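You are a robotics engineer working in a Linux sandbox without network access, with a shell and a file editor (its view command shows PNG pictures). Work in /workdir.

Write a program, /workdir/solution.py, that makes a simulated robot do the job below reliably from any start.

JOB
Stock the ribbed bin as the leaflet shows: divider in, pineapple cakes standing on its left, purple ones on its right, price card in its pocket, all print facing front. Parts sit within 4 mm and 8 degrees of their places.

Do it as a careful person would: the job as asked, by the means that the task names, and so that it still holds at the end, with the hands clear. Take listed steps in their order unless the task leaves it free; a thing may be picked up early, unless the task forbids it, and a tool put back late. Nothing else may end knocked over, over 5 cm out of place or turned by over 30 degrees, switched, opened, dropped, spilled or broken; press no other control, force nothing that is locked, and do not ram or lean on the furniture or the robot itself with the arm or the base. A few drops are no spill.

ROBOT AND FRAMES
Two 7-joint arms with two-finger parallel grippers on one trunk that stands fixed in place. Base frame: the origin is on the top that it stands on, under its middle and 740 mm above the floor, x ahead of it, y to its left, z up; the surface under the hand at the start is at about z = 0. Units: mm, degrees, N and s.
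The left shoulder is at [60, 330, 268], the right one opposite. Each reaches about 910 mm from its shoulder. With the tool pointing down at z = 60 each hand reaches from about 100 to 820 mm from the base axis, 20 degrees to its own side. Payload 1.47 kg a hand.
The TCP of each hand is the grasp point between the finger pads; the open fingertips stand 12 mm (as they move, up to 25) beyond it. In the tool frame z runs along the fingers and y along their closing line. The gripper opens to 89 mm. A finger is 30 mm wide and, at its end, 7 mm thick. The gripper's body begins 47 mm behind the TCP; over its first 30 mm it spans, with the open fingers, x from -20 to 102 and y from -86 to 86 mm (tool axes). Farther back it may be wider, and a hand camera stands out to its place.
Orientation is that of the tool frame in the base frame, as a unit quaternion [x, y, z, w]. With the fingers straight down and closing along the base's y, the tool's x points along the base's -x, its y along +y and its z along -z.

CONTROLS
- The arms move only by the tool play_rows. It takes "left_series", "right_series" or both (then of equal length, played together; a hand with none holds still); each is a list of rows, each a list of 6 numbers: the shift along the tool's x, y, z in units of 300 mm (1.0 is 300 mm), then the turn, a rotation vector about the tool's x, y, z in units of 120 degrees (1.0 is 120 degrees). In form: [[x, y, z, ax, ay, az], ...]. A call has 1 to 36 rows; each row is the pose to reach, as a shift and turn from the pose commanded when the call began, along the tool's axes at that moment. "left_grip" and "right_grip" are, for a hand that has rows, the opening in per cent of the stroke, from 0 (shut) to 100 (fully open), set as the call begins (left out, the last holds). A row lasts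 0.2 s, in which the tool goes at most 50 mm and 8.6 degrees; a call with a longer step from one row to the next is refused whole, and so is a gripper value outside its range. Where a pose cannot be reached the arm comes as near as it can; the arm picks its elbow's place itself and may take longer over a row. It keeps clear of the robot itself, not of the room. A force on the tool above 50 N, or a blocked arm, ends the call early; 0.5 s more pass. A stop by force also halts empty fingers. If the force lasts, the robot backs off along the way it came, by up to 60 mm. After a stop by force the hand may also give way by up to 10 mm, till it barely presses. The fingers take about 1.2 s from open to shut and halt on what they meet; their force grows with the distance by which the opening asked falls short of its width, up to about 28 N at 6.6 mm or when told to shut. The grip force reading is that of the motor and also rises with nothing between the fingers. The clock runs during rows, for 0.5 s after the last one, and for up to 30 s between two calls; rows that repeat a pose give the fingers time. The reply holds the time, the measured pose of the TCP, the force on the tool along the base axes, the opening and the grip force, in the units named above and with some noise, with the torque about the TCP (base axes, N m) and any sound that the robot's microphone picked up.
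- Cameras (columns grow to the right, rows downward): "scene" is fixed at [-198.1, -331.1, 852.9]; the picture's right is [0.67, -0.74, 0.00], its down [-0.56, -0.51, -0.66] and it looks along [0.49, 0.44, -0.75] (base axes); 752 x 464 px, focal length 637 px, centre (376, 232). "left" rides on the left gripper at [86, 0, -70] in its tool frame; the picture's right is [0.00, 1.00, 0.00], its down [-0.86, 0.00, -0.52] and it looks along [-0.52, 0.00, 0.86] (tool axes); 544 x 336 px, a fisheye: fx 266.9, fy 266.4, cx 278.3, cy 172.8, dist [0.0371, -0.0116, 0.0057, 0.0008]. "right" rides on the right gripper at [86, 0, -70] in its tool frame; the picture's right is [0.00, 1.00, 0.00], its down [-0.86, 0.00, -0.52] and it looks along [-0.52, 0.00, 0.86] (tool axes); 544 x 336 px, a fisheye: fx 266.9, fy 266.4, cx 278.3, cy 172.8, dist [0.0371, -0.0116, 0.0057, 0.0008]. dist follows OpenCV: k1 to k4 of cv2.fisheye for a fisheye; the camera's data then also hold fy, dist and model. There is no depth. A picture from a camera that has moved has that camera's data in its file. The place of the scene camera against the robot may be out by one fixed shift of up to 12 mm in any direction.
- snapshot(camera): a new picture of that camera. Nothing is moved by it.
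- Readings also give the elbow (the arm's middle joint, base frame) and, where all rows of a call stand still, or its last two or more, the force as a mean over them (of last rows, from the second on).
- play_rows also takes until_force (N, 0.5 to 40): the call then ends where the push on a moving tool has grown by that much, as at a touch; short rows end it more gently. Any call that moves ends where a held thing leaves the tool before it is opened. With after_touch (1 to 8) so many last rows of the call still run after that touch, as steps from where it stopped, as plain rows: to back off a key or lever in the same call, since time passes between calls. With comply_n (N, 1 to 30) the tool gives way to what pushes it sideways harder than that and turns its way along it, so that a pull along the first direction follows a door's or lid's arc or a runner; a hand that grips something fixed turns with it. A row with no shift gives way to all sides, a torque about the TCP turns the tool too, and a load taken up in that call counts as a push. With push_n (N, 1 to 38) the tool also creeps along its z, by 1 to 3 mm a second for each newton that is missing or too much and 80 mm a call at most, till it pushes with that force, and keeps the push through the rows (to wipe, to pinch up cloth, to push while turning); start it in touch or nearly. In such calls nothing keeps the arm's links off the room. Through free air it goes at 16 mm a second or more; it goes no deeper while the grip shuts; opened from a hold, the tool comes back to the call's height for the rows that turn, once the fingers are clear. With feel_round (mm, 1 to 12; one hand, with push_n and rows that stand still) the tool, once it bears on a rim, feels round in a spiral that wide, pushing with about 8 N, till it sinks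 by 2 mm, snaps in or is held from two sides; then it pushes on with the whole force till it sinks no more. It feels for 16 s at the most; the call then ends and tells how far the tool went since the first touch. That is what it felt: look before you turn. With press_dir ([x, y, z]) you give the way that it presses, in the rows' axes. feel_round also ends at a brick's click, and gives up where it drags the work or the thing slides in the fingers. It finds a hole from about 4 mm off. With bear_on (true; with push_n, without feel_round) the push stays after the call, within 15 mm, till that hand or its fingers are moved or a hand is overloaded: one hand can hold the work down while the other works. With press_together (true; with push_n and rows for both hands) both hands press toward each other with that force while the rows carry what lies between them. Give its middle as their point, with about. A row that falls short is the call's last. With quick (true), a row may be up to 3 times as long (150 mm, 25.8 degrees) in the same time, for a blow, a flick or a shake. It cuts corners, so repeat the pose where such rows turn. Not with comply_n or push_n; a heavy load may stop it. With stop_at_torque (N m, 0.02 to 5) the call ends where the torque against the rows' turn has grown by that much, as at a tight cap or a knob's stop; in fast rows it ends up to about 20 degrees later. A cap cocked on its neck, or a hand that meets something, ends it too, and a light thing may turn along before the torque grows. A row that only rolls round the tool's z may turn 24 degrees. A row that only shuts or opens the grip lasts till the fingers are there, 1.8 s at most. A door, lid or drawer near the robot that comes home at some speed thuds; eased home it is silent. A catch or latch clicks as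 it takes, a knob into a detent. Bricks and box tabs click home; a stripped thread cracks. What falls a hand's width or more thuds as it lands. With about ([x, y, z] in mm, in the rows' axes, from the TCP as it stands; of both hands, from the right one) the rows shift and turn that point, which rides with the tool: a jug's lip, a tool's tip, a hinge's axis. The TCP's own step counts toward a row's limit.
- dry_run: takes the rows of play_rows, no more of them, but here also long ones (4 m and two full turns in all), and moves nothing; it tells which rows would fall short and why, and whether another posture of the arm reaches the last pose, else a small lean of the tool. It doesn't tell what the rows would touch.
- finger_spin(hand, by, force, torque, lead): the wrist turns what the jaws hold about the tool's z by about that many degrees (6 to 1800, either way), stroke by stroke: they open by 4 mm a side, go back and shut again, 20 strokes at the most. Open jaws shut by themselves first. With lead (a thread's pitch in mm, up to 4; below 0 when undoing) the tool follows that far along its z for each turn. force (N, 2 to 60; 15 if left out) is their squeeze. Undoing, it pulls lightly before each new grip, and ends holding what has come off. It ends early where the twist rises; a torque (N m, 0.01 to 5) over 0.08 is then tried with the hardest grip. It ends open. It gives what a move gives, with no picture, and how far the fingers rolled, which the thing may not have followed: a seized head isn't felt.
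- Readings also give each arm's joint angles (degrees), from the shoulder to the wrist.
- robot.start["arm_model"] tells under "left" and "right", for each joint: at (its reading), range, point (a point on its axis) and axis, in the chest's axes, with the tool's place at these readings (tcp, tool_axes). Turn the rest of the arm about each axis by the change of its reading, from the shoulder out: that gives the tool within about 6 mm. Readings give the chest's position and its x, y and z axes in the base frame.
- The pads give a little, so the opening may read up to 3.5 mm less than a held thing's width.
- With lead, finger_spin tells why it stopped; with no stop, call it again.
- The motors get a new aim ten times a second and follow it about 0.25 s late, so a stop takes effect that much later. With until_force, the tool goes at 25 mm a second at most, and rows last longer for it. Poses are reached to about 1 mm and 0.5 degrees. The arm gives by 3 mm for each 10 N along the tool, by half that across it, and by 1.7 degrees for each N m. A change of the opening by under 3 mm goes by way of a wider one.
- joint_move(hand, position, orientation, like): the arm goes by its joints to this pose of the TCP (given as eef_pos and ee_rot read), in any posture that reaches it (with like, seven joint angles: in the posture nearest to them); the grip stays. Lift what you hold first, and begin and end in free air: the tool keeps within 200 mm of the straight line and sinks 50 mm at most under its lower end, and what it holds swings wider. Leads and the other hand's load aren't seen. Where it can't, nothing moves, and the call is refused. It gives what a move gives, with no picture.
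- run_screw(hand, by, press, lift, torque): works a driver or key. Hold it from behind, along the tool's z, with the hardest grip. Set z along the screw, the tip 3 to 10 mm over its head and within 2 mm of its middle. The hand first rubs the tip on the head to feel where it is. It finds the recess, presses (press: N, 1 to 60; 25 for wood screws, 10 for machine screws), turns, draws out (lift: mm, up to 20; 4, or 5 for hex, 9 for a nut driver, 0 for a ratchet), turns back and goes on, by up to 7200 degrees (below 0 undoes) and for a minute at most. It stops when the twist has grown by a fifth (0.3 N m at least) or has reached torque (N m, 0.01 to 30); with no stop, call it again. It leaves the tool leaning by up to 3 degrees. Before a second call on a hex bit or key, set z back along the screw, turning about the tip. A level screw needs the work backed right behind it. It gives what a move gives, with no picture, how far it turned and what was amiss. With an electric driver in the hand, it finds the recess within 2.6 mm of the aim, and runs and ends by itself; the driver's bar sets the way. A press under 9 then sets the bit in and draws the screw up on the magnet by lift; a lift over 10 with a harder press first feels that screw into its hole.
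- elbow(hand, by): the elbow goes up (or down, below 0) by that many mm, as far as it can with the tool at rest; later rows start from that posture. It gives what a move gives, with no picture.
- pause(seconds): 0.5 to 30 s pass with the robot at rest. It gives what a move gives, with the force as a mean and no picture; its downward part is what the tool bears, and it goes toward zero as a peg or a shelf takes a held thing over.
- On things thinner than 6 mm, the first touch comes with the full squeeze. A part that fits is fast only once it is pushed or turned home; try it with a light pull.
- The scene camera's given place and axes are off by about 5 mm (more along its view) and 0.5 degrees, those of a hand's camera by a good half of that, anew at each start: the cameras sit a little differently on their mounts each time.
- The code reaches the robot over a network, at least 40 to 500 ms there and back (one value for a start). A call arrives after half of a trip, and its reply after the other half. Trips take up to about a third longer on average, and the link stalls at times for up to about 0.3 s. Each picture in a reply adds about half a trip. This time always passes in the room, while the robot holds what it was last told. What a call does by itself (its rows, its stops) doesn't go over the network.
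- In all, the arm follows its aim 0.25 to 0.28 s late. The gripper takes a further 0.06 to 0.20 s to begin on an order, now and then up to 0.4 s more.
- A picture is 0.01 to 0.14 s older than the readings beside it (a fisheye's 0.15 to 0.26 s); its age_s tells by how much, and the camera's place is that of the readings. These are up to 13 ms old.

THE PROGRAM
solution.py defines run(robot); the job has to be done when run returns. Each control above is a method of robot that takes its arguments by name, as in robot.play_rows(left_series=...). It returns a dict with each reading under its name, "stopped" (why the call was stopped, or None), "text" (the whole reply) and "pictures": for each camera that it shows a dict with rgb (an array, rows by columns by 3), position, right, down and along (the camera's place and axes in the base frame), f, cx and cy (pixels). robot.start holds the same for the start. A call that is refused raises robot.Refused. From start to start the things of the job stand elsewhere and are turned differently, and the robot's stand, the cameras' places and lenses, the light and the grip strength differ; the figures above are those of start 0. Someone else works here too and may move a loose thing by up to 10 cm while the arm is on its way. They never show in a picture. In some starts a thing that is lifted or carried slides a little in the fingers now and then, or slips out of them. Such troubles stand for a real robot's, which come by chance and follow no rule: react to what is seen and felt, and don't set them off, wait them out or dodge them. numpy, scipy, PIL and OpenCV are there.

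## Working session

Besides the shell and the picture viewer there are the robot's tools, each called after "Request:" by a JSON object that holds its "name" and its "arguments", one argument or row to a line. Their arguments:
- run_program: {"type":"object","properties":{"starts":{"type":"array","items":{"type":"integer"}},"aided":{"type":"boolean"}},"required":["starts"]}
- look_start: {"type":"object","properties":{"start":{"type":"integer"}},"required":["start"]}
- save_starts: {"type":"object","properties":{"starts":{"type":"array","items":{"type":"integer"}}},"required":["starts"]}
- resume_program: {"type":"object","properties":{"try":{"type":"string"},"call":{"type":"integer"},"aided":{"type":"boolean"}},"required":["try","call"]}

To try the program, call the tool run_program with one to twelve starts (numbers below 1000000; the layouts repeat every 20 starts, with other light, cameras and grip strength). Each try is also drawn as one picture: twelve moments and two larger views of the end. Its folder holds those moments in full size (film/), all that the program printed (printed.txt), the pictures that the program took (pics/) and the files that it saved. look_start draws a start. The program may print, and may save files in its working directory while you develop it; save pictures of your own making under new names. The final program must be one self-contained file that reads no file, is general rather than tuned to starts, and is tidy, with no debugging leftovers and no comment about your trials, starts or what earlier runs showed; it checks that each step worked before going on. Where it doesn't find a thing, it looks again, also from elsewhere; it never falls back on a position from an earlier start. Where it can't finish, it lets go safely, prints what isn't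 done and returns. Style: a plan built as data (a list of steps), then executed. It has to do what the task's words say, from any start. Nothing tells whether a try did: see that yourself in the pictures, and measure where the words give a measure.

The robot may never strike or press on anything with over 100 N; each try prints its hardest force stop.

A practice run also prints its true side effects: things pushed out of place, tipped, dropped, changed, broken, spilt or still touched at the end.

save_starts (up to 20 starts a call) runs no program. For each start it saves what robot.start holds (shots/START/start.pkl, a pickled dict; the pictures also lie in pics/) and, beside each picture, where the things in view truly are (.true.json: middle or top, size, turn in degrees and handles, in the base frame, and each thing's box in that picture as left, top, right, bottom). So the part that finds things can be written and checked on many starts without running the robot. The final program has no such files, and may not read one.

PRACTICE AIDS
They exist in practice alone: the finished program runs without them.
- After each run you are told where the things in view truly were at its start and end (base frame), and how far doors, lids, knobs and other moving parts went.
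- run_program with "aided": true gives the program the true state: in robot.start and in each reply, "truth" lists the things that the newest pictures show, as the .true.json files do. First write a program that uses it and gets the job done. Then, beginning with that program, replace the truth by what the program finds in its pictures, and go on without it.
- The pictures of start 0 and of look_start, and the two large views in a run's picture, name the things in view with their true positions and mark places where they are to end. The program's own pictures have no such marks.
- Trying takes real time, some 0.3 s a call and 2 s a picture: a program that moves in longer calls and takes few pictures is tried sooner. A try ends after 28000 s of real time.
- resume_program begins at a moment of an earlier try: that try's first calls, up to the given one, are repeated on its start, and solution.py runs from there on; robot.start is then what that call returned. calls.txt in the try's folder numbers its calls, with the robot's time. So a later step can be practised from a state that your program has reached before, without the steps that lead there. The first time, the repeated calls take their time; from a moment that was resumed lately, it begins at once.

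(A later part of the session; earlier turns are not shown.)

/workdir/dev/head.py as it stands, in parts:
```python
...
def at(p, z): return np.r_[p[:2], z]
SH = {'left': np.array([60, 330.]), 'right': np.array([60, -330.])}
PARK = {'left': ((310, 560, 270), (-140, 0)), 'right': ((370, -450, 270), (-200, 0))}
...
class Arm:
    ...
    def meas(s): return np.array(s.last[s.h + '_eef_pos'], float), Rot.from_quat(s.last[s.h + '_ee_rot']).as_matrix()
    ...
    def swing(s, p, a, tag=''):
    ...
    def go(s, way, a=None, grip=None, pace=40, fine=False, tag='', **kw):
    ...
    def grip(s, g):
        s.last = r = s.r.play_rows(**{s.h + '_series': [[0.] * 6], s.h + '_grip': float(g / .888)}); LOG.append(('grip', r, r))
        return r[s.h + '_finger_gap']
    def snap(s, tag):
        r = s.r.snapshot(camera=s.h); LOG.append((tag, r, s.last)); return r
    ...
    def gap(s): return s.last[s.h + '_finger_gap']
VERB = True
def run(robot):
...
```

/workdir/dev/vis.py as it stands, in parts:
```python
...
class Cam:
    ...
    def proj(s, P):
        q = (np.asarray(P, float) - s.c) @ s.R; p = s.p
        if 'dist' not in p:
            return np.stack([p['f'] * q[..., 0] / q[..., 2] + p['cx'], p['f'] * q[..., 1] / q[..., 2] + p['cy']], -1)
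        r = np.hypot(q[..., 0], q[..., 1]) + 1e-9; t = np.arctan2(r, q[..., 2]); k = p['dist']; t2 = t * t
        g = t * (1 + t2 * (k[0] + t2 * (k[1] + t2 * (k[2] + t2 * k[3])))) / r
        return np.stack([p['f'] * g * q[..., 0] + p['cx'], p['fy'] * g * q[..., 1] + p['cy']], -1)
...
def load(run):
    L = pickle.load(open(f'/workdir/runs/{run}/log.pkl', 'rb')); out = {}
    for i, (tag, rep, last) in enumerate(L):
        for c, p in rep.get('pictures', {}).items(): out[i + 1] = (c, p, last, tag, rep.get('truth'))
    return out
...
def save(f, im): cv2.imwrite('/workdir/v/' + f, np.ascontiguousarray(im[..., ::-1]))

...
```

Request:
{"name": "run_program", "arguments": {
  "starts": [215,118,111,114],
  "aided": true
}}

```text
start 215: the program ran to its end; ended at 410 s after 256 calls; force stops 0; side effects: none; picture: runs/013_start215/film.png
truly, at the start (base frame, mm): ribbed cake bin middle [279.0, 190.0, 53.0], turned -102.0 degrees; bin divider middle [335.0, 526.0, 52.0], turned -90.0 degrees; sleeved price card middle [335.0, -145.0, 37.0], turned -180.0 degrees; purple yam cake pack middle [247.0, 425.0, 45.0], turned -90.0 degrees; pineapple cake pack middle [291.0, 425.0, 45.0], turned -90.0 degrees; pineapple cake pack middle [335.0, 425.0, 45.0], turned 90.0 degrees; purple yam cake pack middle [379.0, 425.0, 45.0], turned -90.0 degrees; pineapple cake pack middle [423.0, 425.0, 45.0], turned -90.0 degrees; purple yam cake pack middle [247.0, -45.0, 45.0], turned 90.0 degrees; pineapple cake pack middle [291.0, -45.0, 45.0], turned -90.0 degrees; purple yam cake pack middle [335.0, -45.0, 45.0], turned -90.0 degrees; pineapple cake pack middle [379.0, -45.0, 45.0], turned -90.0 degrees; purple yam cake pack middle [423.0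, -45.0, 45.0], turned -90.0 degrees; brown cake tray middle [335.0, 460.0, 23.0], turned -90.0 degrees; blue cake tray middle [335.0, -80.0, 23.0], turned -90.0 degrees; cake display leaflet middle [576.0, 190.0, 133.0], turned -90.0 degrees
truly, at the end (base frame, mm): ribbed cake bin middle [280.0, 190.0, 53.0], turned -102.0 degrees; bin divider middle [284.0, 189.0, 48.0], turned -102.0 degrees; sleeved price card middle [152.0, 218.0, 65.0], turned -102.0 degrees; purple yam cake pack middle [234.0, 143.0, 41.0], turned -102.0 degrees; pineapple cake pack middle [387.0, 223.0, 41.0], turned -103.0 degrees; pineapple cake pack middle [341.0, 232.0, 41.0], turned -102.0 degrees; purple yam cake pack middle [190.0, 154.0, 41.0], turned -102.0 degrees; pineapple cake pack middle [300.0, 241.0, 41.0], turned -102.0 degrees; purple yam cake pack middle [363.0, 116.0, 41.0], turned -102.0 degrees; pineapple cake pack middle [214.0, 258.0, 41.0], turned -102.0 degrees; purple yam cake pack middle [320.0, 125.0, 41.0], turned -102.0 degrees; pineapple cake pack middle [258.0, 251.0, 41.0], turned -102.0 degrees; purple yam cake pack middle [278.0, 135.0, 41.0], turned -102.0 degrees; brown cake tray middle [335.0, 460.0, 23.0], turned -90.0 degrees
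 bin moved [0. 0.] 0.0
purple [379. 425.  45.] (-88, -54, 41) ('left', -90, 0, 0) [-270.    0.] [78.  0.] 107 t 324.2
    inhand dz 0.2 [ -0.4  -0.1 -30.4] 89 29.7 | [ -0.6  -0.4 -30.7] 89 29.7 | [ -0.1  -0.4 -30.3] 89 29.7 
    before [ -0.    0.2 -30.4] 89 29.7 | [  0.1   0.  -30.2] 90 29.7 dz -0.1 off [ 0.1 -0.7 -0. ] -102.0 90 bin moved [0. 0.] 0.0
purple [247. 425.  45.] (-44, -54, 41) ('left', -90, 0, 0) [-270.    0.] [78.  0.] 117 t 351.1
    inhand dz 0.3 [ -0.1   0.1 -30.8] 90 29.9 | [  0.8  -0.5 -31.1] 90 29.9 | [  0.9   0.1 -31. ] 90 29.9 
    before [  0.2  -0.3 -31.1] 90 29.9 | [ -0.    0.1 -30.8] 90 29.9 dz -0.2 off [ 0.1 -0.6 -0. ] -102.0 90 bin moved [0. 0.] 0.0
card None (-139.3, 0, 65) ('left', 90, 15, 22) [-180.   15.] [258.  15.] 338 t 377.9
    inhand dz -0.6 [-22.1  -0.2 -32.2] 0 1.7 | [-21.8  -0.2 -32.1] 0 1.7 | [-21.5  -0.1 -32.9] 0 1.7 
    before [-22.3  -0.5 -32.6] 0 1.7 | [-22.1   0.2 -32.2] 0 1.7 dz -0.7 off [-0.2  0.8 -0. ] -102.0 0 bin moved [0. 0.] 0.0
=========================================================================================================================================================================================================================================================================================================================================================================================================================================================================================================================================================================================================================================================================================================================================================================================================================================================================================================================================================================================================================================================================================================================================================================================================================================================================================================================================================================================================================================================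===================================================================================================

start 118: the program ran to its end; ended at 395 s after 263 calls; force stops 0; side effects: none; picture: runs/013_start118/film.png
truly, at the start (base frame, mm): ribbed cake bin middle [338.0, 152.0, 53.0], turned 108.0 degrees; bin divider middle [382.0, 486.0, 52.0], turned -92.0 degrees; sleeved price card middle [385.0, -195.0, 37.0], turned -180.0 degrees; purple yam cake pack middle [291.0, 389.0, 45.0], turned -92.0 degrees; pineapple cake pack middle [335.0, 387.0, 45.0], turned -92.0 degrees; pineapple cake pack middle [379.0, 386.0, 45.0], turned 88.0 degrees; purple yam cake pack middle [423.0, 384.0, 45.0], turned -92.0 degrees; pineapple cake pack middle [467.0, 382.0, 45.0], turned -92.0 degrees; purple yam cake pack middle [297.0, -95.0, 45.0], turned 90.0 degrees; pineapple cake pack middle [341.0, -95.0, 45.0], turned -90.0 degrees; purple yam cake pack middle [385.0, -95.0, 45.0], turned -90.0 degrees; pineapple cake pack middle [429.0, -95.0, 45.0], turned -90.0 degrees; purple yam cake pack middle [473.0, -95.0, 45.0], turned -90.0 degrees; cake display leaflet middle [626.0, 140.0, 133.0], turned -90.0 degrees; brown cake tray middle [380.0, 421.0, 23.0], turned -92.0 degrees; blue cake tray middle [385.0, -130.0, 23.0], turned -90.0 degrees
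truly, at the end (base frame, mm): ribbed cake bin middle [337.0, 151.0, 53.0], turned 108.0 degrees; bin divider middle [333.0, 150.0, 48.0], turned -72.0 degrees; sleeved price card middle [462.0, 192.0, 65.0], turned 108.0 degrees; purple yam cake pack middle [354.0, 214.0, 41.0], turned 108.0 degrees; pineapple cake pack middle [429.0, 125.0, 41.0], turned 108.0 degrees; pineapple cake pack middle [347.0, 98.0, 41.0], turned 108.0 degrees; purple yam cake pack middle [398.0, 228.0, 41.0], turned 108.0 degrees; pineapple cake pack middle [386.0, 110.0, 41.0], turned 108.0 degrees; purple yam cake pack middle [229.0, 173.0, 41.0], turned 108.0 degrees; pineapple cake pack middle [304.0, 83.0, 41.0], turned 108.0 degrees; purple yam cake pack middle [271.0, 186.0, 41.0], turned 108.0 degrees; pineapple cake pack middle [260.0, 70.0, 41.0], turned 108.0 degrees; purple yam cake pack middle [311.0, 200.0, 41.0], turned 108.0 degrees; brown cake tray middle [380.0, 421.0, 23.0], turned -92.0 degrees; blue cake tray middle [385.0, -129.0, 23.0], turned -90.0 degrees
90 bin moved [0. 0.] 0.0
purple [423. 384.  45.] (-88, -54, 41) ('left', 90, 0, 0) [-92.   0.] [468.   0.] 80 t 311.4
    inhand dz -0.4 [  0.2   0.3 -30.4] 90 30.1 | [ -0.3   0.4 -30.5] 90 30.1 | [ -0.2  -0.4 -36.1] 90 30.1 SLID
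    before [ -0.4  -0.5 -35.6] 90 30.1 | [  0.3  -0.5 -35.9] 90 30.1 dz -0.2 off [-2.3 -0.4  0. ] 108.0 94 bin moved [0. 0.] 0.0
purple [291. 389.  45.] (-44, -54, 41) ('left', 90, 0, 0) [-92.   0.] [468.   0.] 74 t 336.5
    inhand dz 0.5 [  0.2   0.  -30.3] 91 30.0 | [  0.5  -0.1 -30. ] 91 30.0 | [ -0.3  -0.2 -29.9] 90 30.0 
    before [  0.2   0.4 -29.6] 90 30.0 | [  0.3  -0.4 -30.1] 90 30.0 dz 0.2 off [-0.1 -0.7  0. ] 108.0 90 bin moved [0. 0.] 0.0
card None (-139.3, 0, 65) ('right', 90, 0, -22) [-180.    0.] [468.   0.] 187 t 365.1
    inhand dz -0.1 [ 22.1  -0.2 -29.6] 0 1.5 | [ 21.7  -0.1 -29.1] 0 1.5 | [ 22.2   0.  -29.9] 0 1.5 
    before [ 21.9   0.5 -30.1] 0 1.5 | [ 22.1   0.1 -29.5] 0 1.5 dz -0.4 off [-0.8 -0.4  0. ] 108.0 0 bin moved [0. 0.] 0.0
============================================================================================================================================================================================================================================================================================================================================================================================================================================================================================================================================================================================================================================================================================================================================================================================================================================================================================================================================================================================================================================================================================================================================================================================================================================================================================================================================================================================================================================================================================================================================================

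start 111: the program ran to its end; ended at 413 s after 251 calls; force stops 0; side effects: none; picture: runs/013_start111/film.png
truly, at the start (base frame, mm): ribbed cake bin middle [230.0, 38.0, 53.0], turned -76.0 degrees; bin divider middle [285.0, 376.0, 52.0], turned -90.0 degrees; sleeved price card middle [285.0, -295.0, 37.0], turned -180.0 degrees; purple yam cake pack middle [197.0, 275.0, 45.0], turned -90.0 degrees; pineapple cake pack middle [241.0, 275.0, 45.0], turned -90.0 degrees; pineapple cake pack middle [285.0, 275.0, 45.0], turned 90.0 degrees; purple yam cake pack middle [329.0, 275.0, 45.0], turned -90.0 degrees; pineapple cake pack middle [373.0, 275.0, 45.0], turned -90.0 degrees; purple yam cake pack middle [197.0, -195.0, 45.0], turned 90.0 degrees; pineapple cake pack middle [241.0, -195.0, 45.0], turned -90.0 degrees; purple yam cake pack middle [285.0, -195.0, 45.0], turned -90.0 degrees; pineapple cake pack middle [329.0, -195.0, 45.0], turned -90.0 degrees; purple yam cake pack middle [373.0, -195.0, 45.0], turned -90.0 degrees; cake display leaflet middle [526.0, 40.0, 133.0], turned -90.0 degrees; brown cake tray middle [285.0, 310.0, 23.0], turned -90.0 degrees; blue cake tray middle [285.0, -230.0, 23.0], turned -90.0 degrees
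truly, at the end (base frame, mm): ribbed cake bin middle [230.0, 38.0, 53.0], turned -76.0 degrees; bin divider middle [236.0, 39.0, 48.0], turned -76.0 degrees; sleeved price card middle [103.0, 7.0, 65.0], turned -76.0 degrees; purple yam cake pack middle [336.0, 8.0, 41.0], turned -76.0 degrees; pineapple cake pack middle [312.0, 113.0, 41.0], turned -76.0 degrees; pineapple cake pack middle [269.0, 104.0, 41.0], turned -76.0 degrees; purple yam cake pack middle [293.0, -2.0, 41.0], turned -76.0 degrees; pineapple cake pack middle [227.0, 94.0, 41.0], turned -76.0 degrees; purple yam cake pack middle [251.0, -14.0, 41.0], turned -76.0 degrees; pineapple cake pack middle [182.0, 82.0, 41.0], turned -76.0 degrees; purple yam cake pack middle [207.0, -23.0, 41.0], turned -76.0 degrees; pineapple cake pack middle [139.0, 71.0, 41.0], turned -76.0 degrees; purple yam cake pack middle [165.0, -34.0, 41.0], turned -76.0 degrees; blue cake tray middle [285.0, -230.0, 23.0], turned -90.0 degrees; brown cake tray middle [285.0, 310.0, 23.0], turned -90.0 degrees
6.0 92 bin moved [0. 0.] 0.0
purple [329. 275.  45.] (44, -54, 41) ('left', -90, 0, 0) [-270.    0.] [104.   0.] 78 t 321.1
    inhand dz -0.4 [ -0.8   0.2 -29.9] 89 30.2 | [ -1.    0.5 -29.8] 89 30.2 | [ -1.2  -0.1 -29.8] 89 30.2 
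    before [ -1.    0.  -29.6] 89 30.2 | [ -0.6   0.1 -29.8] 89 30.2 dz 0.0 off [ 0.9 -0.5 -0. ] -76.0 88 bin moved [0. 0.] 0.0
purple [197. 275.  45.] (88, -54, 41) ('left', 90, 30, 0) [-90.  30.] [284.  30.] 309 t 348.9
    inhand dz 0.2 [ -0.5  -0.3 -36.2] 90 30.0 | [ -0.2  -0.3 -36.2] 90 30.0 | [ -0.1   0.  -36. ] 91 30.0 
    before [  0.1   0.3 -36.1] 91 30.0 | [  0.3  -0.3 -35.7] 91 30.0 dz 11.7 off [-0.9 -0.8 -0. ] -76.0 93 bin moved [0. 0.] 0.0
card None (-139.3, 0, 65) ('right', 90, 0, 22) [-180.    0.] [284.   0.] 55 t 381.5
    inhand dz 0.3 [-21.7  -0.3 -29.8] 0 1.6 | [-22.4  -0.2 -29.8] 0 1.6 | [-21.7   0.3 -30. ] 0 1.6 
    before [-21.9   0.4 -29.7] 0 1.6 | [-22.   -0.1 -29.8] 0 1.6 dz -0.2 off [ 0.1  0.6 -0. ] -76.0 0 bin moved [0. 0.] 0.0
============================================================================================================================================================================================================================================================================================================================================================================================================================================================================================================================================================================================================================================================================================================================================================================================================================================================================================================================================================================================================================================================================================================================================================================================================================================================================================================================================================================================================================================================================================================================================================

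start 114: the program ran to its end; ended at 400 s after 269 calls; force stops 0; side effects: none; picture: runs/013_start114/film.png
truly, at the start (base frame, mm): ribbed cake bin middle [258.0, 164.0, 53.0], turned -95.0 degrees; bin divider middle [285.0, 476.0, 52.0], turned -90.0 degrees; sleeved price card middle [285.0, -195.0, 37.0], turned -180.0 degrees; purple yam cake pack middle [197.0, 375.0, 45.0], turned -90.0 degrees; pineapple cake pack middle [241.0, 375.0, 45.0], turned -90.0 degrees; pineapple cake pack middle [285.0, 375.0, 45.0], turned 90.0 degrees; purple yam cake pack middle [329.0, 375.0, 45.0], turned -90.0 degrees; pineapple cake pack middle [373.0, 375.0, 45.0], turned -90.0 degrees; purple yam cake pack middle [197.0, -95.0, 45.0], turned 90.0 degrees; pineapple cake pack middle [241.0, -95.0, 45.0], turned -90.0 degrees; purple yam cake pack middle [285.0, -95.0, 45.0], turned -90.0 degrees; pineapple cake pack middle [329.0, -95.0, 45.0], turned -90.0 degrees; purple yam cake pack middle [373.0, -95.0, 45.0], turned -90.0 degrees; cake display leaflet middle [530.0, 118.0, 133.0], turned -89.0 degrees; blue cake tray middle [285.0, -130.0, 23.0], turned -90.0 degrees
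truly, at the end (base frame, mm): ribbed cake bin middle [260.0, 164.0, 53.0], turned -95.0 degrees; bin divider middle [265.0, 163.0, 48.0], turned -95.0 degrees; sleeved price card middle [130.0, 175.0, 65.0], turned -95.0 degrees; purple yam cake pack middle [195.0, 375.0, 45.0], turned -90.0 degrees; pineapple cake pack middle [362.0, 209.0, 41.0], turned -95.0 degrees; pineapple cake pack middle [228.0, 220.0, 41.0], turned -95.0 degrees; purple yam cake pack middle [219.0, 113.0, 41.0], turned -95.0 degrees; pineapple cake pack middle [184.0, 225.0, 41.0], turned -95.0 degrees; purple yam cake pack middle [350.0, 102.0, 41.0], turned -95.0 degrees; pineapple cake pack middle [318.0, 213.0, 41.0], turned -95.0 degrees; purple yam cake pack middle [306.0, 106.0, 41.0], turned -95.0 degrees; pineapple cake pack middle [272.0, 218.0, 41.0], turned -95.0 degrees; purple yam cake pack middle [265.0, 110.0, 41.0], turned -95.0 degrees; brown cake tray middle [285.0, 410.0, 23.0], turned -90.0 degrees; blue cake tray middle [285.0, -129.0, 23.0], turned -90.0 degrees
w 1, 3, 4 (row 1: joint 2, 4 at its end (1 is at the shoulder); short by 20.0 mm and 0.0 degrees; another posture of the arm reaches the las
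purple [197. 375.  45.] (-88, -54, 41) ('left', 90, 0, 0) [-90.   0.] [265.   0.] 1060 t 355.5
   no left hand would fall short: row 1, 3, 4 (row 1: joint 2, 4 at its end (1 is at the shoulder); short by 20.0 mm and 0.0 degrees; another posture of the arm reaches the las
purple [197. 375.  45.] (-88, -54, 41) ('left', 90, 15, 0) [-90.  15.] [265.  15.] 1260 t 362.3
   no left hand would fall short: row 1, 2, 3, 4 (row 1: the arm would meet the robot's body; short by 45.0 mm and 0.0 degrees; another posture of the arm reaches the last pose
SKIP
card None (-139.3, 0, 65) ('left', -90, 0, 22) [-360.    0.] [85.  0.] 230 t 366.6
    inhand dz -0.7 [ 22.6   0.2 -29.6] 0 1.5 | [ 22.6  -0.2 -29.1] 0 1.5 | [ 22.3   0.4 -29.4] 0 1.5 
    before [ 22.3   0.4 -29.7] 0 1.5 | [ 22.3  -0.1 -29.4] 0 1.5 dz 0.0 off [ 0.3 -0.4  0. ] -95.0 0 bin moved [0. 0.] 0.0
============================================================================================================================================================================================================================================================================================================================================================================================================================================================================================================================================================================================================================================================================================================================================================================================================================================================================================================================================================================================================================================================================================================================================================================================================================================================================================================================================================================================================================================================================================================================================================
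```

```bash
cd /workdir; cat > dev/brief.sh <<'E'
for d in /workdir/runs/$1_start*; do echo "== $d"; grep -E 'SLID|LOST|MOVED|SKIP|STOP|REFUSED|spread|   no|Error|Trace' $d/printed.txt | cut -c1-220; grep before $d/printed.txt | sed -e 's/.*dz/dz/; s/bin moved/b/; s/  */ /g; s/\. / /g; s/\.\]/]/g' | tr '\n' ';'; echo; done
E
bash dev/brief.sh 013
```

```text
== /workdir/runs/013_start111
    spread at 86.7
    spread at 88.2
   no right hand would fall short: row 6, 7 (row 6: the arm would meet the robot's body; short by 14.0 mm and 90.0 degrees; another posture of the arm reaches the last pose)
dz 0.0 off [ 0.6 -0.2 -0 ] -76.0 0 b [0 0] 0.0;dz -0.3 off [-1 0.8 -0 ] -76.0 90 b [0 0] 0.0;dz -0.1 off [ 0.3 0.8 -0 ] -76.0 90 b [0 0] 0.0;dz 15.7 off [ 1.2 -1.1 -0 ] -76.0 88 b [0 0] 0.0;dz 0.4 off [ 0.2 -0.2 -0 ] -76.0 90 b [0 0] 0.0;dz 0.4 off [-0.4 0.3 -0 ] -76.0 89 b [0 0] 0.0;dz -0.4 off [-1 -0.1 -0 ] -76.0 90 b [0 0] 0.0;dz 0.0 off [ 0.4 -0.1 -0 ] -76.0 90 b [0 0] 0.0;dz 0.0 off [-1.7 -1.3 -0 ] -76.0 92 b [0 0] 0.0;dz 0.0 off [ 0.9 -0.5 -0 ] -76.0 88 b [0 0] 0.0;dz 11.7 off [-0.9 -0.8 -0 ] -76.0 93 b [0 0] 0.0;dz -0.2 off [ 0.1 0.6 -0 ] -76.0 0 b [0 0] 0.0;
== /workdir/runs/013_start114
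   no left hand would fall short: row 6, 7 (row 6: the arm would meet the robot's body; short by 12.0 mm and 90.0 degrees; another posture of the arm reaches the last pose)
    spread at 86.5
    spread at 86.5
    127 lift at [241.7 -94.  197. ] STOP stopped in row 7 (right hand): the held thing left the tool; the commanded pose is now the measured  []
    inhand dz -0.2 [  0.3   0.3 -30.2] 89 29.7 | [   5.    -1.7 -152. ] 94 0.0 | [   5.    -1.7 -152. ] 94 0.0 SLID
    LOST {'name': 'pineapple cake pack', 'centre': [240.0, -99.0, 45.0], 'size': [96.0, 74.0, 30.0], 'yaw': -90.0, 'tilt': 94, 'foot_top_z': [7.0, 83.0]}
    inhand dz -0.2 [  0.2  -0.2 -30. ] 89 29.9 | [  0.4   0.2 -29.6] 89 29.9 | [ -0.4   0.1 -35.7] 90 29.9 SLID
   no left hand would fall short: row 3, 4 (row 3: the arm would meet the robot's body; short by 237.0 mm and 4.0 degrees; another posture of the arm reaches the last pose)
   no left hand would fall short: row 1, 2 (row 1: the arm would meet the robot's body; short by 51.0 mm and 0.0 degrees; another posture of the arm reaches the last pose)
   no left hand would fall short: row 4 (row 4: the arm would meet the robot's body; short by 97.0 mm and 0.0 degrees; another posture of the arm reaches the last pose)
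   no left hand would fall short: row 1, 3, 4 (row 1: joint 2, 4 at its end (1 is at the shoulder); short by 20.0 mm and 0.0 degrees; another posture of the arm reaches the las
   no left hand would fall short: row 1, 3, 4 (row 1: joint 2, 4 at its end (1 is at the shoulder); short by 20.0 mm and 0.0 degrees; another posture of the arm reaches the las
   no left hand would fall short: row 1, 2, 3, 4 (row 1: the arm would meet the robot's body; short by 45.0 mm and 0.0 degrees; another posture of the arm reaches the last pose
SKIP
dz 3.8 off [ 0.6 -0.6 0 ] -95.0 0 b [0 0] 0.0;dz 0.7 off [-1.4 -0.9 0 ] -95.0 92 b [0 0] 0.0;dz -0.5 off [-0.3 -0.9 0 ] -95.0 90 b [0 0] 0.0;dz 16.3 off [-0.8 -0.5 0 ] -95.0 90 b [2 0] 0.0;dz 0.3 off [0.7 1 0 ] -95.0 91 b [0 0] 0.0;dz 0.1 off [ 1 -0.1 0 ] -95.0 90 b [0 0] 0.0;dz 0.3 off [1.2 0.6 0 ] -95.0 87 b [0 0] 0.0;dz -0.7 off [-0.6 0.3 0 ] -95.0 90 b [0 0] 0.0;dz 15.2 off [-1.4 0.1 0 ] -95.0 92 b [0 0] 0.0;dz -0.5 off [-0.9 -0.4 0 ] -95.0 93 b [0 0] 0.0;dz 0.0 off [ 0.3 -0.4 0 ] -95.0 0 b [0 0] 0.0;
== /workdir/runs/013_start118
    inhand dz 0.1 [ -0.1  -0.6 -30. ] 89 30.2 | [ -0.5  -0.5 -30.1] 89 30.2 | [ -0.8  -0.3 -40.4] 90 30.2 SLID
    spread at 87.0
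   no right hand would fall short: row 6, 7 (row 6: the arm would meet the robot's body; short by 18.0 mm and 96.0 degrees; another posture of the arm reaches the last pose)
   no right hand would fall short: row 6, 7 (row 6: the arm would meet the robot's body; short by 14.0 mm and 93.0 degrees; another posture of the arm reaches the last pose)
    spread at 87.2
   no right hand would fall short: row 6, 7 (row 6: the arm would meet the robot's body; short by 28.0 mm and 104.0 degrees; another posture of the arm reaches the last pose)
    inhand dz 0.0 [ -0.2  -0.8 -30. ] 89 30.1 | [ -0.7  -0.6 -30.2] 89 30.1 | [ -0.4   0.4 -35.3] 90 30.1 SLID
   no right hand would fall short: row 6, 7 (row 6: the arm would meet the robot's body; short by 26.0 mm and 106.0 degrees; another posture of the arm reaches the last pose)
    inhand dz -0.4 [  0.2   0.3 -30.4] 90 30.1 | [ -0.3   0.4 -30.5] 90 30.1 | [ -0.2  -0.4 -36.1] 90 30.1 SLID
dz 0.2 off [ 0.6 -0.6 0 ] -72.0 0 b [0 0] 0.0;dz 0.1 off [-0.3 0.8 0 ] 108.0 90 b [0 0] 0.0;dz 0.4 off [-0.4 0.1 0 ] 108.0 90 b [0 0] 0.0;dz 0.4 off [-0.9 -0.5 0 ] 108.0 92 b [0 0] 0.0;dz 14.8 off [-0.4 -1.1 0 ] 108.0 90 b [-1 -1] 0.0;dz -0.1 off [-0.1 0.5 0 ] 108.0 90 b [0 0] 0.0;dz 0.2 off [-1.1 -1 0 ] 108.0 90 b [0 0] 0.0;dz -0.2 off [-0.5 0.3 0 ] 108.0 90 b [0 0] 0.0;dz 15.6 off [-0.6 -0.3 0 ] 108.0 90 b [0 0] 0.0;dz -0.2 off [-2.3 -0.4 0 ] 108.0 94 b [0 0] 0.0;dz 0.2 off [-0.1 -0.7 0 ] 108.0 90 b [0 0] 0.0;dz -0.4 off [-0.8 -0.4 0 ] 108.0 0 b [0 0] 0.0;
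== /workdir/runs/013_start215
   no left hand would fall short: row 6, 7 (row 6: the arm would meet the robot's body; short by 9.0 mm and 55.0 degrees; another posture of the arm reaches the last pose)
    spread at 86.6
   no right hand would fall short: row 3, 4 (row 3: the arm would meet the other arm; short by 24.0 mm and 1.0 degrees; another posture of the arm reaches the last pose)
    spread at 87.6
dz -0.3 off [ 0.6 0.1 -0 ] -102.0 0 b [0 0] 0.0;dz 0.4 off [ 1.6 -0.7 -0 ] -102.0 87 b [0 0] 0.0;dz -0.8 off [ 0.6 -0.8 -0 ] -102.0 90 b [0 0] 0.0;dz 15.7 off [ 0.3 0.3 -0 ] -103.0 88 b [1 0] 0.0;dz -0.6 off [ 0.3 0.9 -0 ] -102.0 90 b [0 0] 0.0;dz 3.6 off [-0.2 -1.4 -0 ] -102.0 90 b [0 0] 0.0;dz 0.4 off [-0.2 0.6 -0 ] -102.0 90 b [0 0] 0.0;dz -0.4 off [ 0.1 -1.3 -0 ] -102.0 90 b [0 0] 0.0;dz 14.2 off [ 0.1 -1.1 -0 ] -102.0 90 b [0 0] 0.0;dz -0.1 off [ 0.1 -0.7 -0 ] -102.0 90 b [0 0] 0.0;dz -0.2 off [ 0.1 -0.6 -0 ] -102.0 90 b [0 0] 0.0;dz -0.7 off [-0.2 0.8 -0 ] -102.0 0 b [0 0] 0.0;
```

```bash
cd /workdir/dev; cat > ms.py <<'E'
from vis import *
import sys
# ms.py cols scale run:tag:index ...
cols=int(sys.argv[1]); sc=float(sys.argv[2]); ims=[]; C={}
for a in sys.argv[3:]:
    run,tag,i=a.split(':'); D=C.setdefault(run,None) or load(run); C[run]=D
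    k=[k for k,v in D.items() if v[3].startswith(tag.replace('_',' '))][int(i)] if tag else int(i)
    im=cv2.resize(D[k][1]['rgb'],(int(544*sc),int(336*sc)),interpolation=cv2.INTER_CUBIC if sc>1 else cv2.INTER_AREA); cv2.putText(im,f'{run[-8:]} {k} {D[k][3]}',(4,14),0,.5,(255,0,0),1); ims.append(im)
while len(ims)%cols: ims.append(ims[0]*0)
save('a.png',np.vstack([np.hstack(ims[i:i+cols]) for i in range(0,len(ims),cols)]))
E
python ms.py 3 1 013_start111:over:0 013_start111:over:1 013_start111:cal:0 013_start114:over:0 013_start114:tray:0 013_start114:cal:4 013_start118:over:0 013_start118:tray:3 013_start118:cal:1 013_start215:tray:2 013_start215:held_div:0 013_start215:held_pur:3
```

```text
(no output)
```

View /workdir/v/a.png

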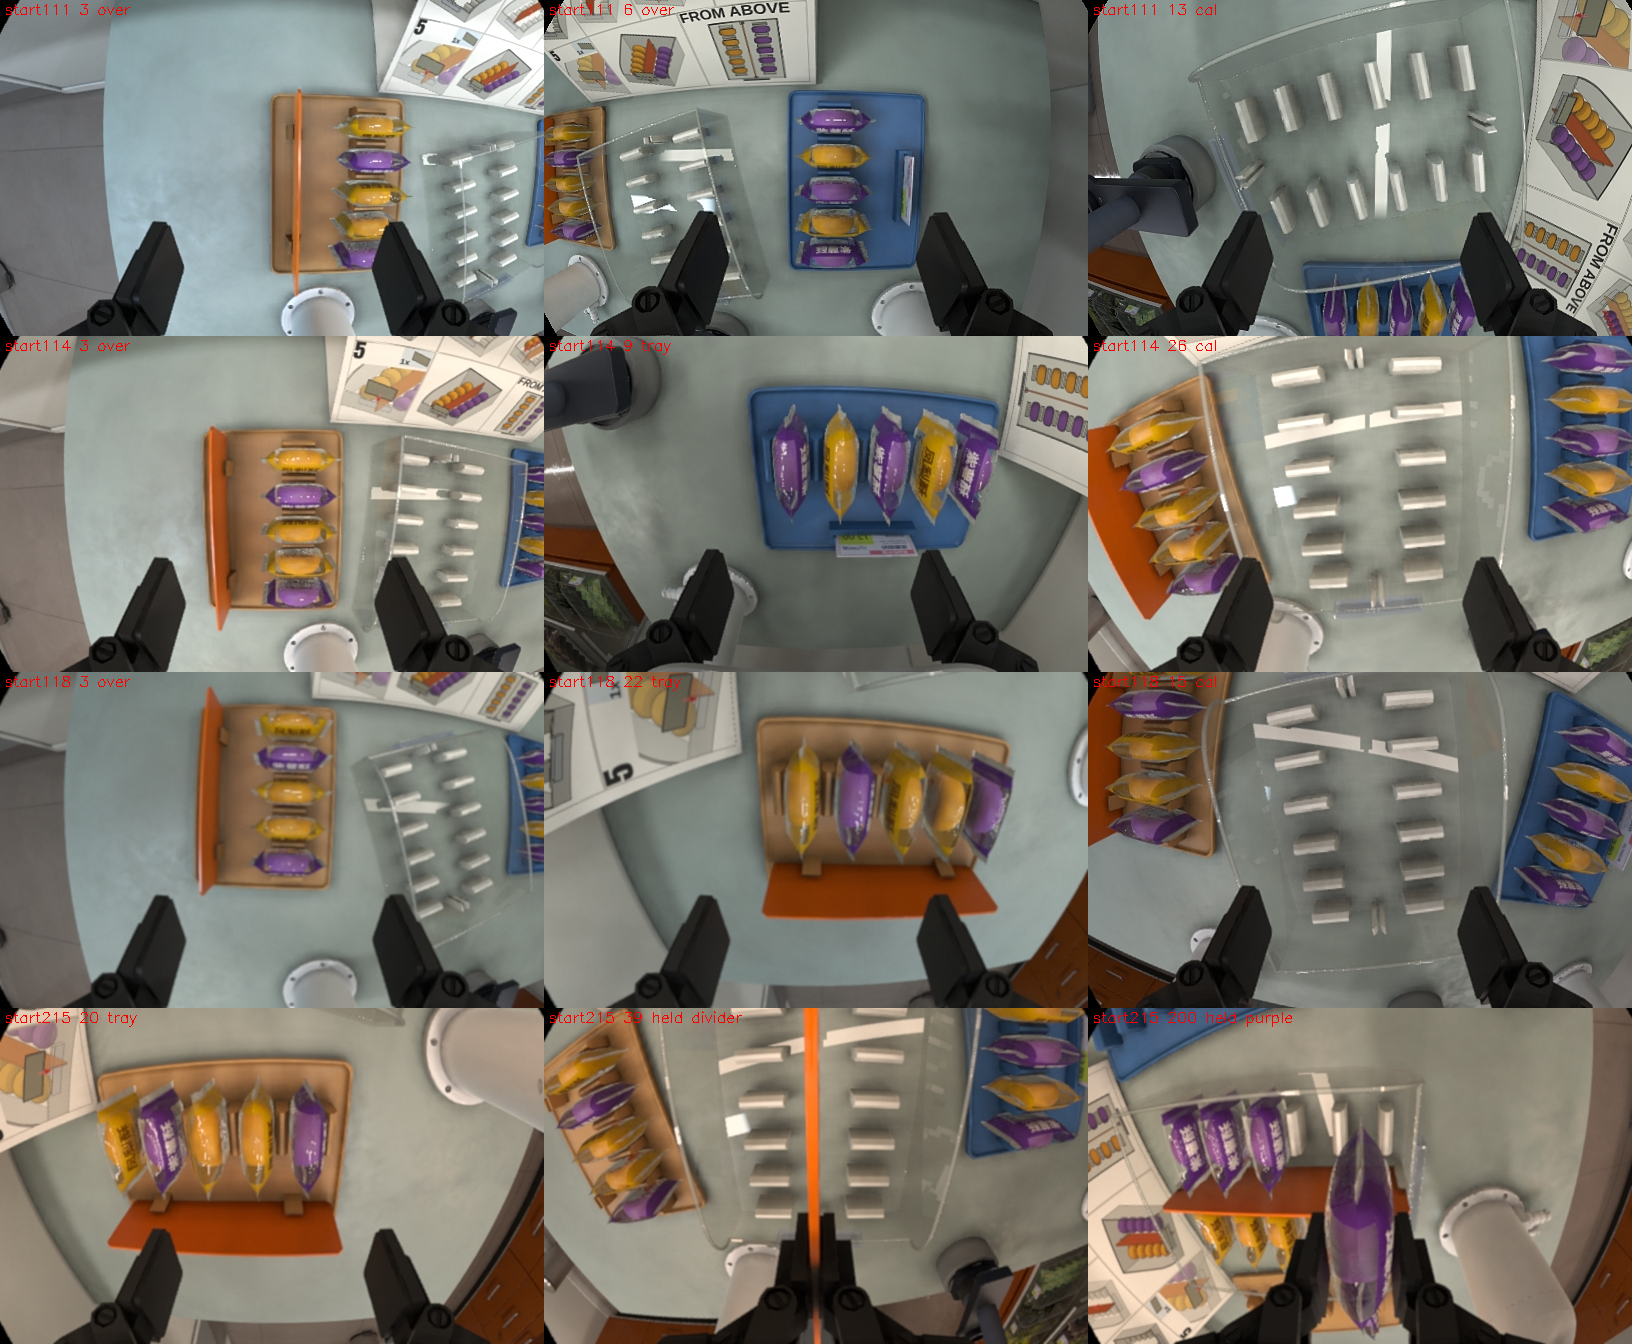

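```bash
cd /workdir/dev; cat > e3.py <<'E'
def job(robot):
    A = {h: Arm(robot, h) for h in SH}; a, b = A['right'], A['left']
    b.swing(*PARK['left'])
    items = [((373, -145, 45), 30, 33.5, -90), ((329, -145, 45), 30, 33.5, -90), ((285, -245, 37), 30, 18, -180)]
    for c, up, gap, y in items:
        p = np.array(c, float) + [0, 0, up]
        a.swing(at(p, 190), (y, 0)); a.go([at(p, 115)], grip=gap, fine=True); a.go([p], pace=5, until_force=6)
        if a.meas()[0][2] > p[2] + 3: a.go([at(p, 92)], grip=46); a.grip(32); a.go([p], pace=4, until_force=6)
        a.grip(0); a.snap('grasp'); a.go([at(p, 200)], pace=20)
        if c[0] == 373:
            a.swing((330, 0, 200), (-180, 0)); b.swing((330, 250, 200), (-270, 0))
        for yy in (-180, -135, 0, -45):
            a.swing((330, -10, 230), (yy, 0)); a.snap('own')
            for pose in (((330, 200, 150), (-90, -25)), ((330, 200, 230), (-90, -10))):
                if b.swing(*pose): b.snap('other')
        b.swing((330, 300, 230), (-90, 0))
        a.swing(at(p, 190), (y, 0)); a.go([at(p, 140)], fine=True); a.go([p - [0, 0, 2]], pace=5, until_force=5); a.grip(gap); a.go([at(p, 190)])
E
cat head.py e3.py > ../solution.py
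```

```text
(no output)
```

Request:
{"name": "run_program", "arguments": {
  "starts": [0],
  "aided": true
}}

```text
start 0: the program ran to its end; ended at 170 s after 111 calls; force stops 0; side effects: none; picture: runs/014_start0/film.png
truly, at the start (base frame, mm): ribbed cake bin middle [260.0, 111.0, 53.0], turned -99.0 degrees; bin divider middle [285.0, 426.0, 52.0], turned -90.0 degrees; sleeved price card middle [285.0, -245.0, 37.0], turned -180.0 degrees; purple yam cake pack middle [197.0, 325.0, 45.0], turned -90.0 degrees; pineapple cake pack middle [241.0, 325.0, 45.0], turned -90.0 degrees; pineapple cake pack middle [285.0, 325.0, 45.0], turned 90.0 degrees; purple yam cake pack middle [329.0, 325.0, 45.0], turned -90.0 degrees; pineapple cake pack middle [373.0, 325.0, 45.0], turned -90.0 degrees; purple yam cake pack middle [197.0, -145.0, 45.0], turned 90.0 degrees; pineapple cake pack middle [241.0, -145.0, 45.0], turned -90.0 degrees; purple yam cake pack middle [285.0, -145.0, 45.0], turned -90.0 degrees; pineapple cake pack middle [329.0, -145.0, 45.0], turned -90.0 degrees; purple yam cake pack middle [373.0, -145.0, 45.0], turned -90.0 degrees; cake display leaflet middle [526.0, 90.0, 133.0], turned -90.0 degrees; blue cake tray middle [285.0, -180.0, 23.0], turned -90.0 degrees
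truly, at the end (base frame, mm): ribbed cake bin middle [260.0, 111.0, 53.0], turned -99.0 degrees; bin divider middle [285.0, 426.0, 52.0], turned -90.0 degrees; sleeved price card middle [286.0, -246.0, 37.0], turned 180.0 degrees; purple yam cake pack middle [197.0, 325.0, 45.0], turned -90.0 degrees; pineapple cake pack middle [241.0, 325.0, 45.0], turned -90.0 degrees; pineapple cake pack middle [285.0, 325.0, 45.0], turned 90.0 degrees; purple yam cake pack middle [329.0, 325.0, 45.0], turned -90.0 degrees; pineapple cake pack middle [373.0, 325.0, 45.0], turned -90.0 degrees; purple yam cake pack middle [197.0, -145.0, 45.0], turned 90.0 degrees; pineapple cake pack middle [241.0, -145.0, 45.0], turned -90.0 degrees; purple yam cake pack middle [284.0, -145.0, 45.0], turned -90.0 degrees; pineapple cake pack middle [328.0, -144.0, 45.0], turned -90.0 degrees; purple yam cake pack middle [374.0, -145.0, 45.0], turned -90.0 degrees; blue cake tray middle [285.0, -180.0, 23.0], turned -90.0 degrees; brown cake tray middle [285.0, 360.0, 23.0], turned -90.0 degrees; cake display leaflet middle [526.0, 90.0, 133.0], turned -90.0 degrees
.3 0.3] [ 0.   0.1 -0.1] [29, -34, -19, 164, 20, 45, 89] 2.1
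      jm  [-0.5  0.3 -0.6] [-0.2  0.   0.2] [18, -38, 1, 151, 12, 64, 104] 2.1
      jm  [0.4 0.3 0.1] [-0.1 -0.  -0.2] [42, -10, 8, 127, 1, 63, 4] 2.5
      jm  [0.  0.  0.4] [ 0.3 -0.  -0.1] [29, -34, -18, 164, 20, 45, 90] 2.1
      jm  [-0.2  0.4 -0.5] [-0.2 -0.3  0. ] [18, -38, 1, 151, 11, 64, 104] 2.1
      jm  [ 0.1  0.4 -0.1] [ 0.2  0.  -0.1] [40, -10, 10, 127, 2, 62, -132] 4.3
      jm  [ 0.4  0.3 -0.2] [-0.1 -0.  -0.1] [30, -34, -19, 164, 20, 45, 89] 2.0
      jm  [-0.3  0.2  0. ] [-0.1 -0.2  0.1] [17, -38, 2, 151, 12, 64, 104] 2.1
      jm  [-0.1  0.2 -0.5] [ 0.1 -0.1 -0. ] [36, -10, 13, 127, 3, 62, -87] 2.6
      jm  [-0.2  0.3 -0.5] [ 0.1 -0.1  0.1] [29, -34, -19, 164, 20, 45, 89] 2.1
      jm  [-0.3  0.2 -0.4] [ 0.1 -0.2  0.1] [18, -38, 1, 151, 11, 64, 104] 2.1
      jm  [-0.5  0.5 -0.3] [-0.2 -0.1 -0. ] [5, -41, 1, 152, 1, 70, 95] 2.0
      jm  [-0.3  0.  -0.7] [-0.1  0.1 -0.1] [20, -47, 1, 161, 1, 66, 20] 3.1
======================================================================================================================================================================================================================================================================================================================================================================================================================================================================================================================================================================================================================================================================================================================================================================================================================================================================================================================================================================================================================================================================================================================================================================================================================================================================================================================================================================================================================================================================================================================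======================================
```

```bash
cd /workdir/dev; python ms.py 3 1 014_start0:other:0 014_start0:other:1 014_start0:other:4 014_start0:other:8 014_start0:other:12 014_start0:other:16
```

```text
(no output)
```

View /workdir/v/a.png

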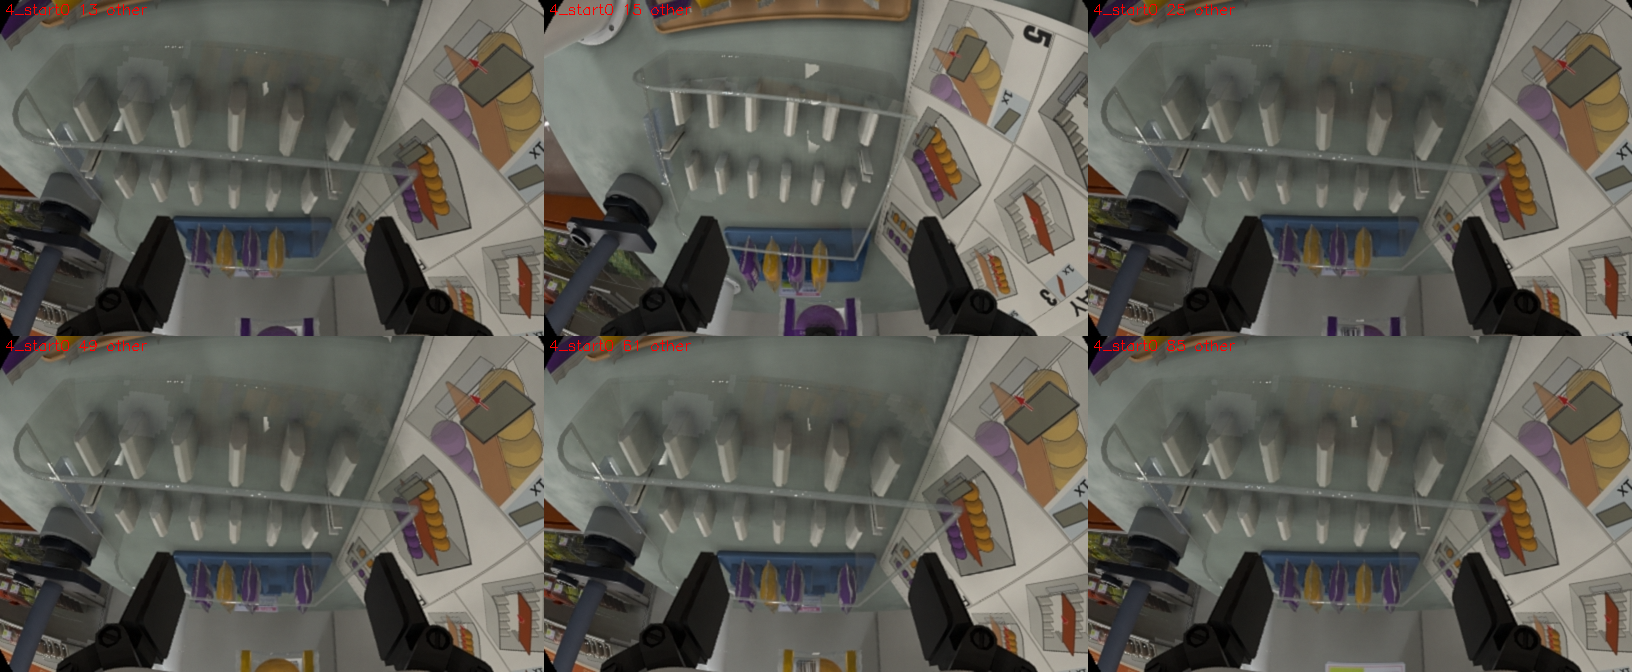

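```bash
cd /workdir/dev; sed -i 's/(((330, 200, 150), (-90, -25)), ((330, 200, 230), (-90, -10)))/(((330, 120, 225), (-90, -50)),)/; s/for yy in (-180, -135, 0, -45)/for yy in (-180, -135, -90, -45, 0)/; s/a.swing((330, 0, 200), (-180, 0)); b.swing((330, 250, 200), (-270, 0))/pass/; s/a.swing((330, -10, 230), (yy, 0))/b.swing((330, 250, 230), (-90, -30)); a.swing((330, -10 - 40 * (yy == -90), 230), (yy, 0))/' e3.py; sed -i 's/^VERB = True/VERB = False/' head.py; cat head.py e3.py > ../solution.py
```

```text
(no output)
```

Request:
{"name": "run_program", "arguments": {
  "starts": [0],
  "aided": true
}}

```text
start 0: the program ran to its end; ended at 183 s after 112 calls; force stops 0; side effects: none; picture: runs/015_start0/film.png
truly, at the start (base frame, mm): ribbed cake bin middle [260.0, 111.0, 53.0], turned -99.0 degrees; bin divider middle [285.0, 426.0, 52.0], turned -90.0 degrees; sleeved price card middle [285.0, -245.0, 37.0], turned -180.0 degrees; purple yam cake pack middle [197.0, 325.0, 45.0], turned -90.0 degrees; pineapple cake pack middle [241.0, 325.0, 45.0], turned -90.0 degrees; pineapple cake pack middle [285.0, 325.0, 45.0], turned 90.0 degrees; purple yam cake pack middle [329.0, 325.0, 45.0], turned -90.0 degrees; pineapple cake pack middle [373.0, 325.0, 45.0], turned -90.0 degrees; purple yam cake pack middle [197.0, -145.0, 45.0], turned 90.0 degrees; pineapple cake pack middle [241.0, -145.0, 45.0], turned -90.0 degrees; purple yam cake pack middle [285.0, -145.0, 45.0], turned -90.0 degrees; pineapple cake pack middle [329.0, -145.0, 45.0], turned -90.0 degrees; purple yam cake pack middle [373.0, -145.0, 45.0], turned -90.0 degrees; cake display leaflet middle [526.0, 90.0, 133.0], turned -90.0 degrees; blue cake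 tray middle [285.0, -180.0, 23.0], turned -90.0 degrees
truly, at the end (base frame, mm): ribbed cake bin middle [260.0, 111.0, 53.0], turned -99.0 degrees; bin divider middle [285.0, 426.0, 52.0], turned -90.0 degrees; sleeved price card middle [285.0, -245.0, 37.0], turned -180.0 degrees; purple yam cake pack middle [197.0, 325.0, 45.0], turned -90.0 degrees; pineapple cake pack middle [241.0, 325.0, 45.0], turned -90.0 degrees; pineapple cake pack middle [285.0, 325.0, 45.0], turned 90.0 degrees; purple yam cake pack middle [329.0, 325.0, 45.0], turned -90.0 degrees; pineapple cake pack middle [373.0, 325.0, 45.0], turned -90.0 degrees; purple yam cake pack middle [197.0, -145.0, 45.0], turned 90.0 degrees; pineapple cake pack middle [241.0, -145.0, 45.0], turned -90.0 degrees; purple yam cake pack middle [284.0, -145.0, 45.0], turned -90.0 degrees; pineapple cake pack middle [329.0, -144.0, 45.0], turned -90.0 degrees; purple yam cake pack middle [374.0, -145.0, 45.0], turned -90.0 degrees; blue cake tray middle [285.0, -180.0, 23.0], turned -90.0 degrees; brown cake tray middle [285.0, 360.0, 23.0], turned -90.0 degrees; cake display leaflet middle [526.0, 90.0, 133.0], turned -90.0 degrees
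============================================================================================================================================================================================================================================================================================================================================================================================================================================================================================================================================================================================================================================================================================================================================================================================================================================================================================================================================================================================================================================================================================================================================================================================================================================================================================================================================================================================================================================================================================================================================================
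```

```bash
cd /workdir/dev; python - <<'E'
from vis import *
D=load('015_start0'); K=[k for k,v in D.items() if v[3]=='other']; print(K); ims=[]
for k in K:
    c=Cam(D[k][1]); uv=c.proj([330,-10,200]); u,v=uv.astype(int); im=cv2.copyMakeBorder(c.rgb,99,99,99,99,0)[v+99-65:v+99+65,u+99-80:u+99+80]
    ims.append(cv2.resize(im[::-1,::-1],None,fx=2,fy=2,interpolation=cv2.INTER_CUBIC))
while len(ims)%5: ims.append(ims[0]*0)
save('a.png',np.clip(np.vstack([np.hstack(ims[i:i+5]) for i in range(0,len(ims),5)])*1.5,0,255).astype(np.uint8))
E
```

```text
[12, 17, 22, 27, 32, 49, 54, 59, 64, 69, 86, 91, 96, 101, 106]
```

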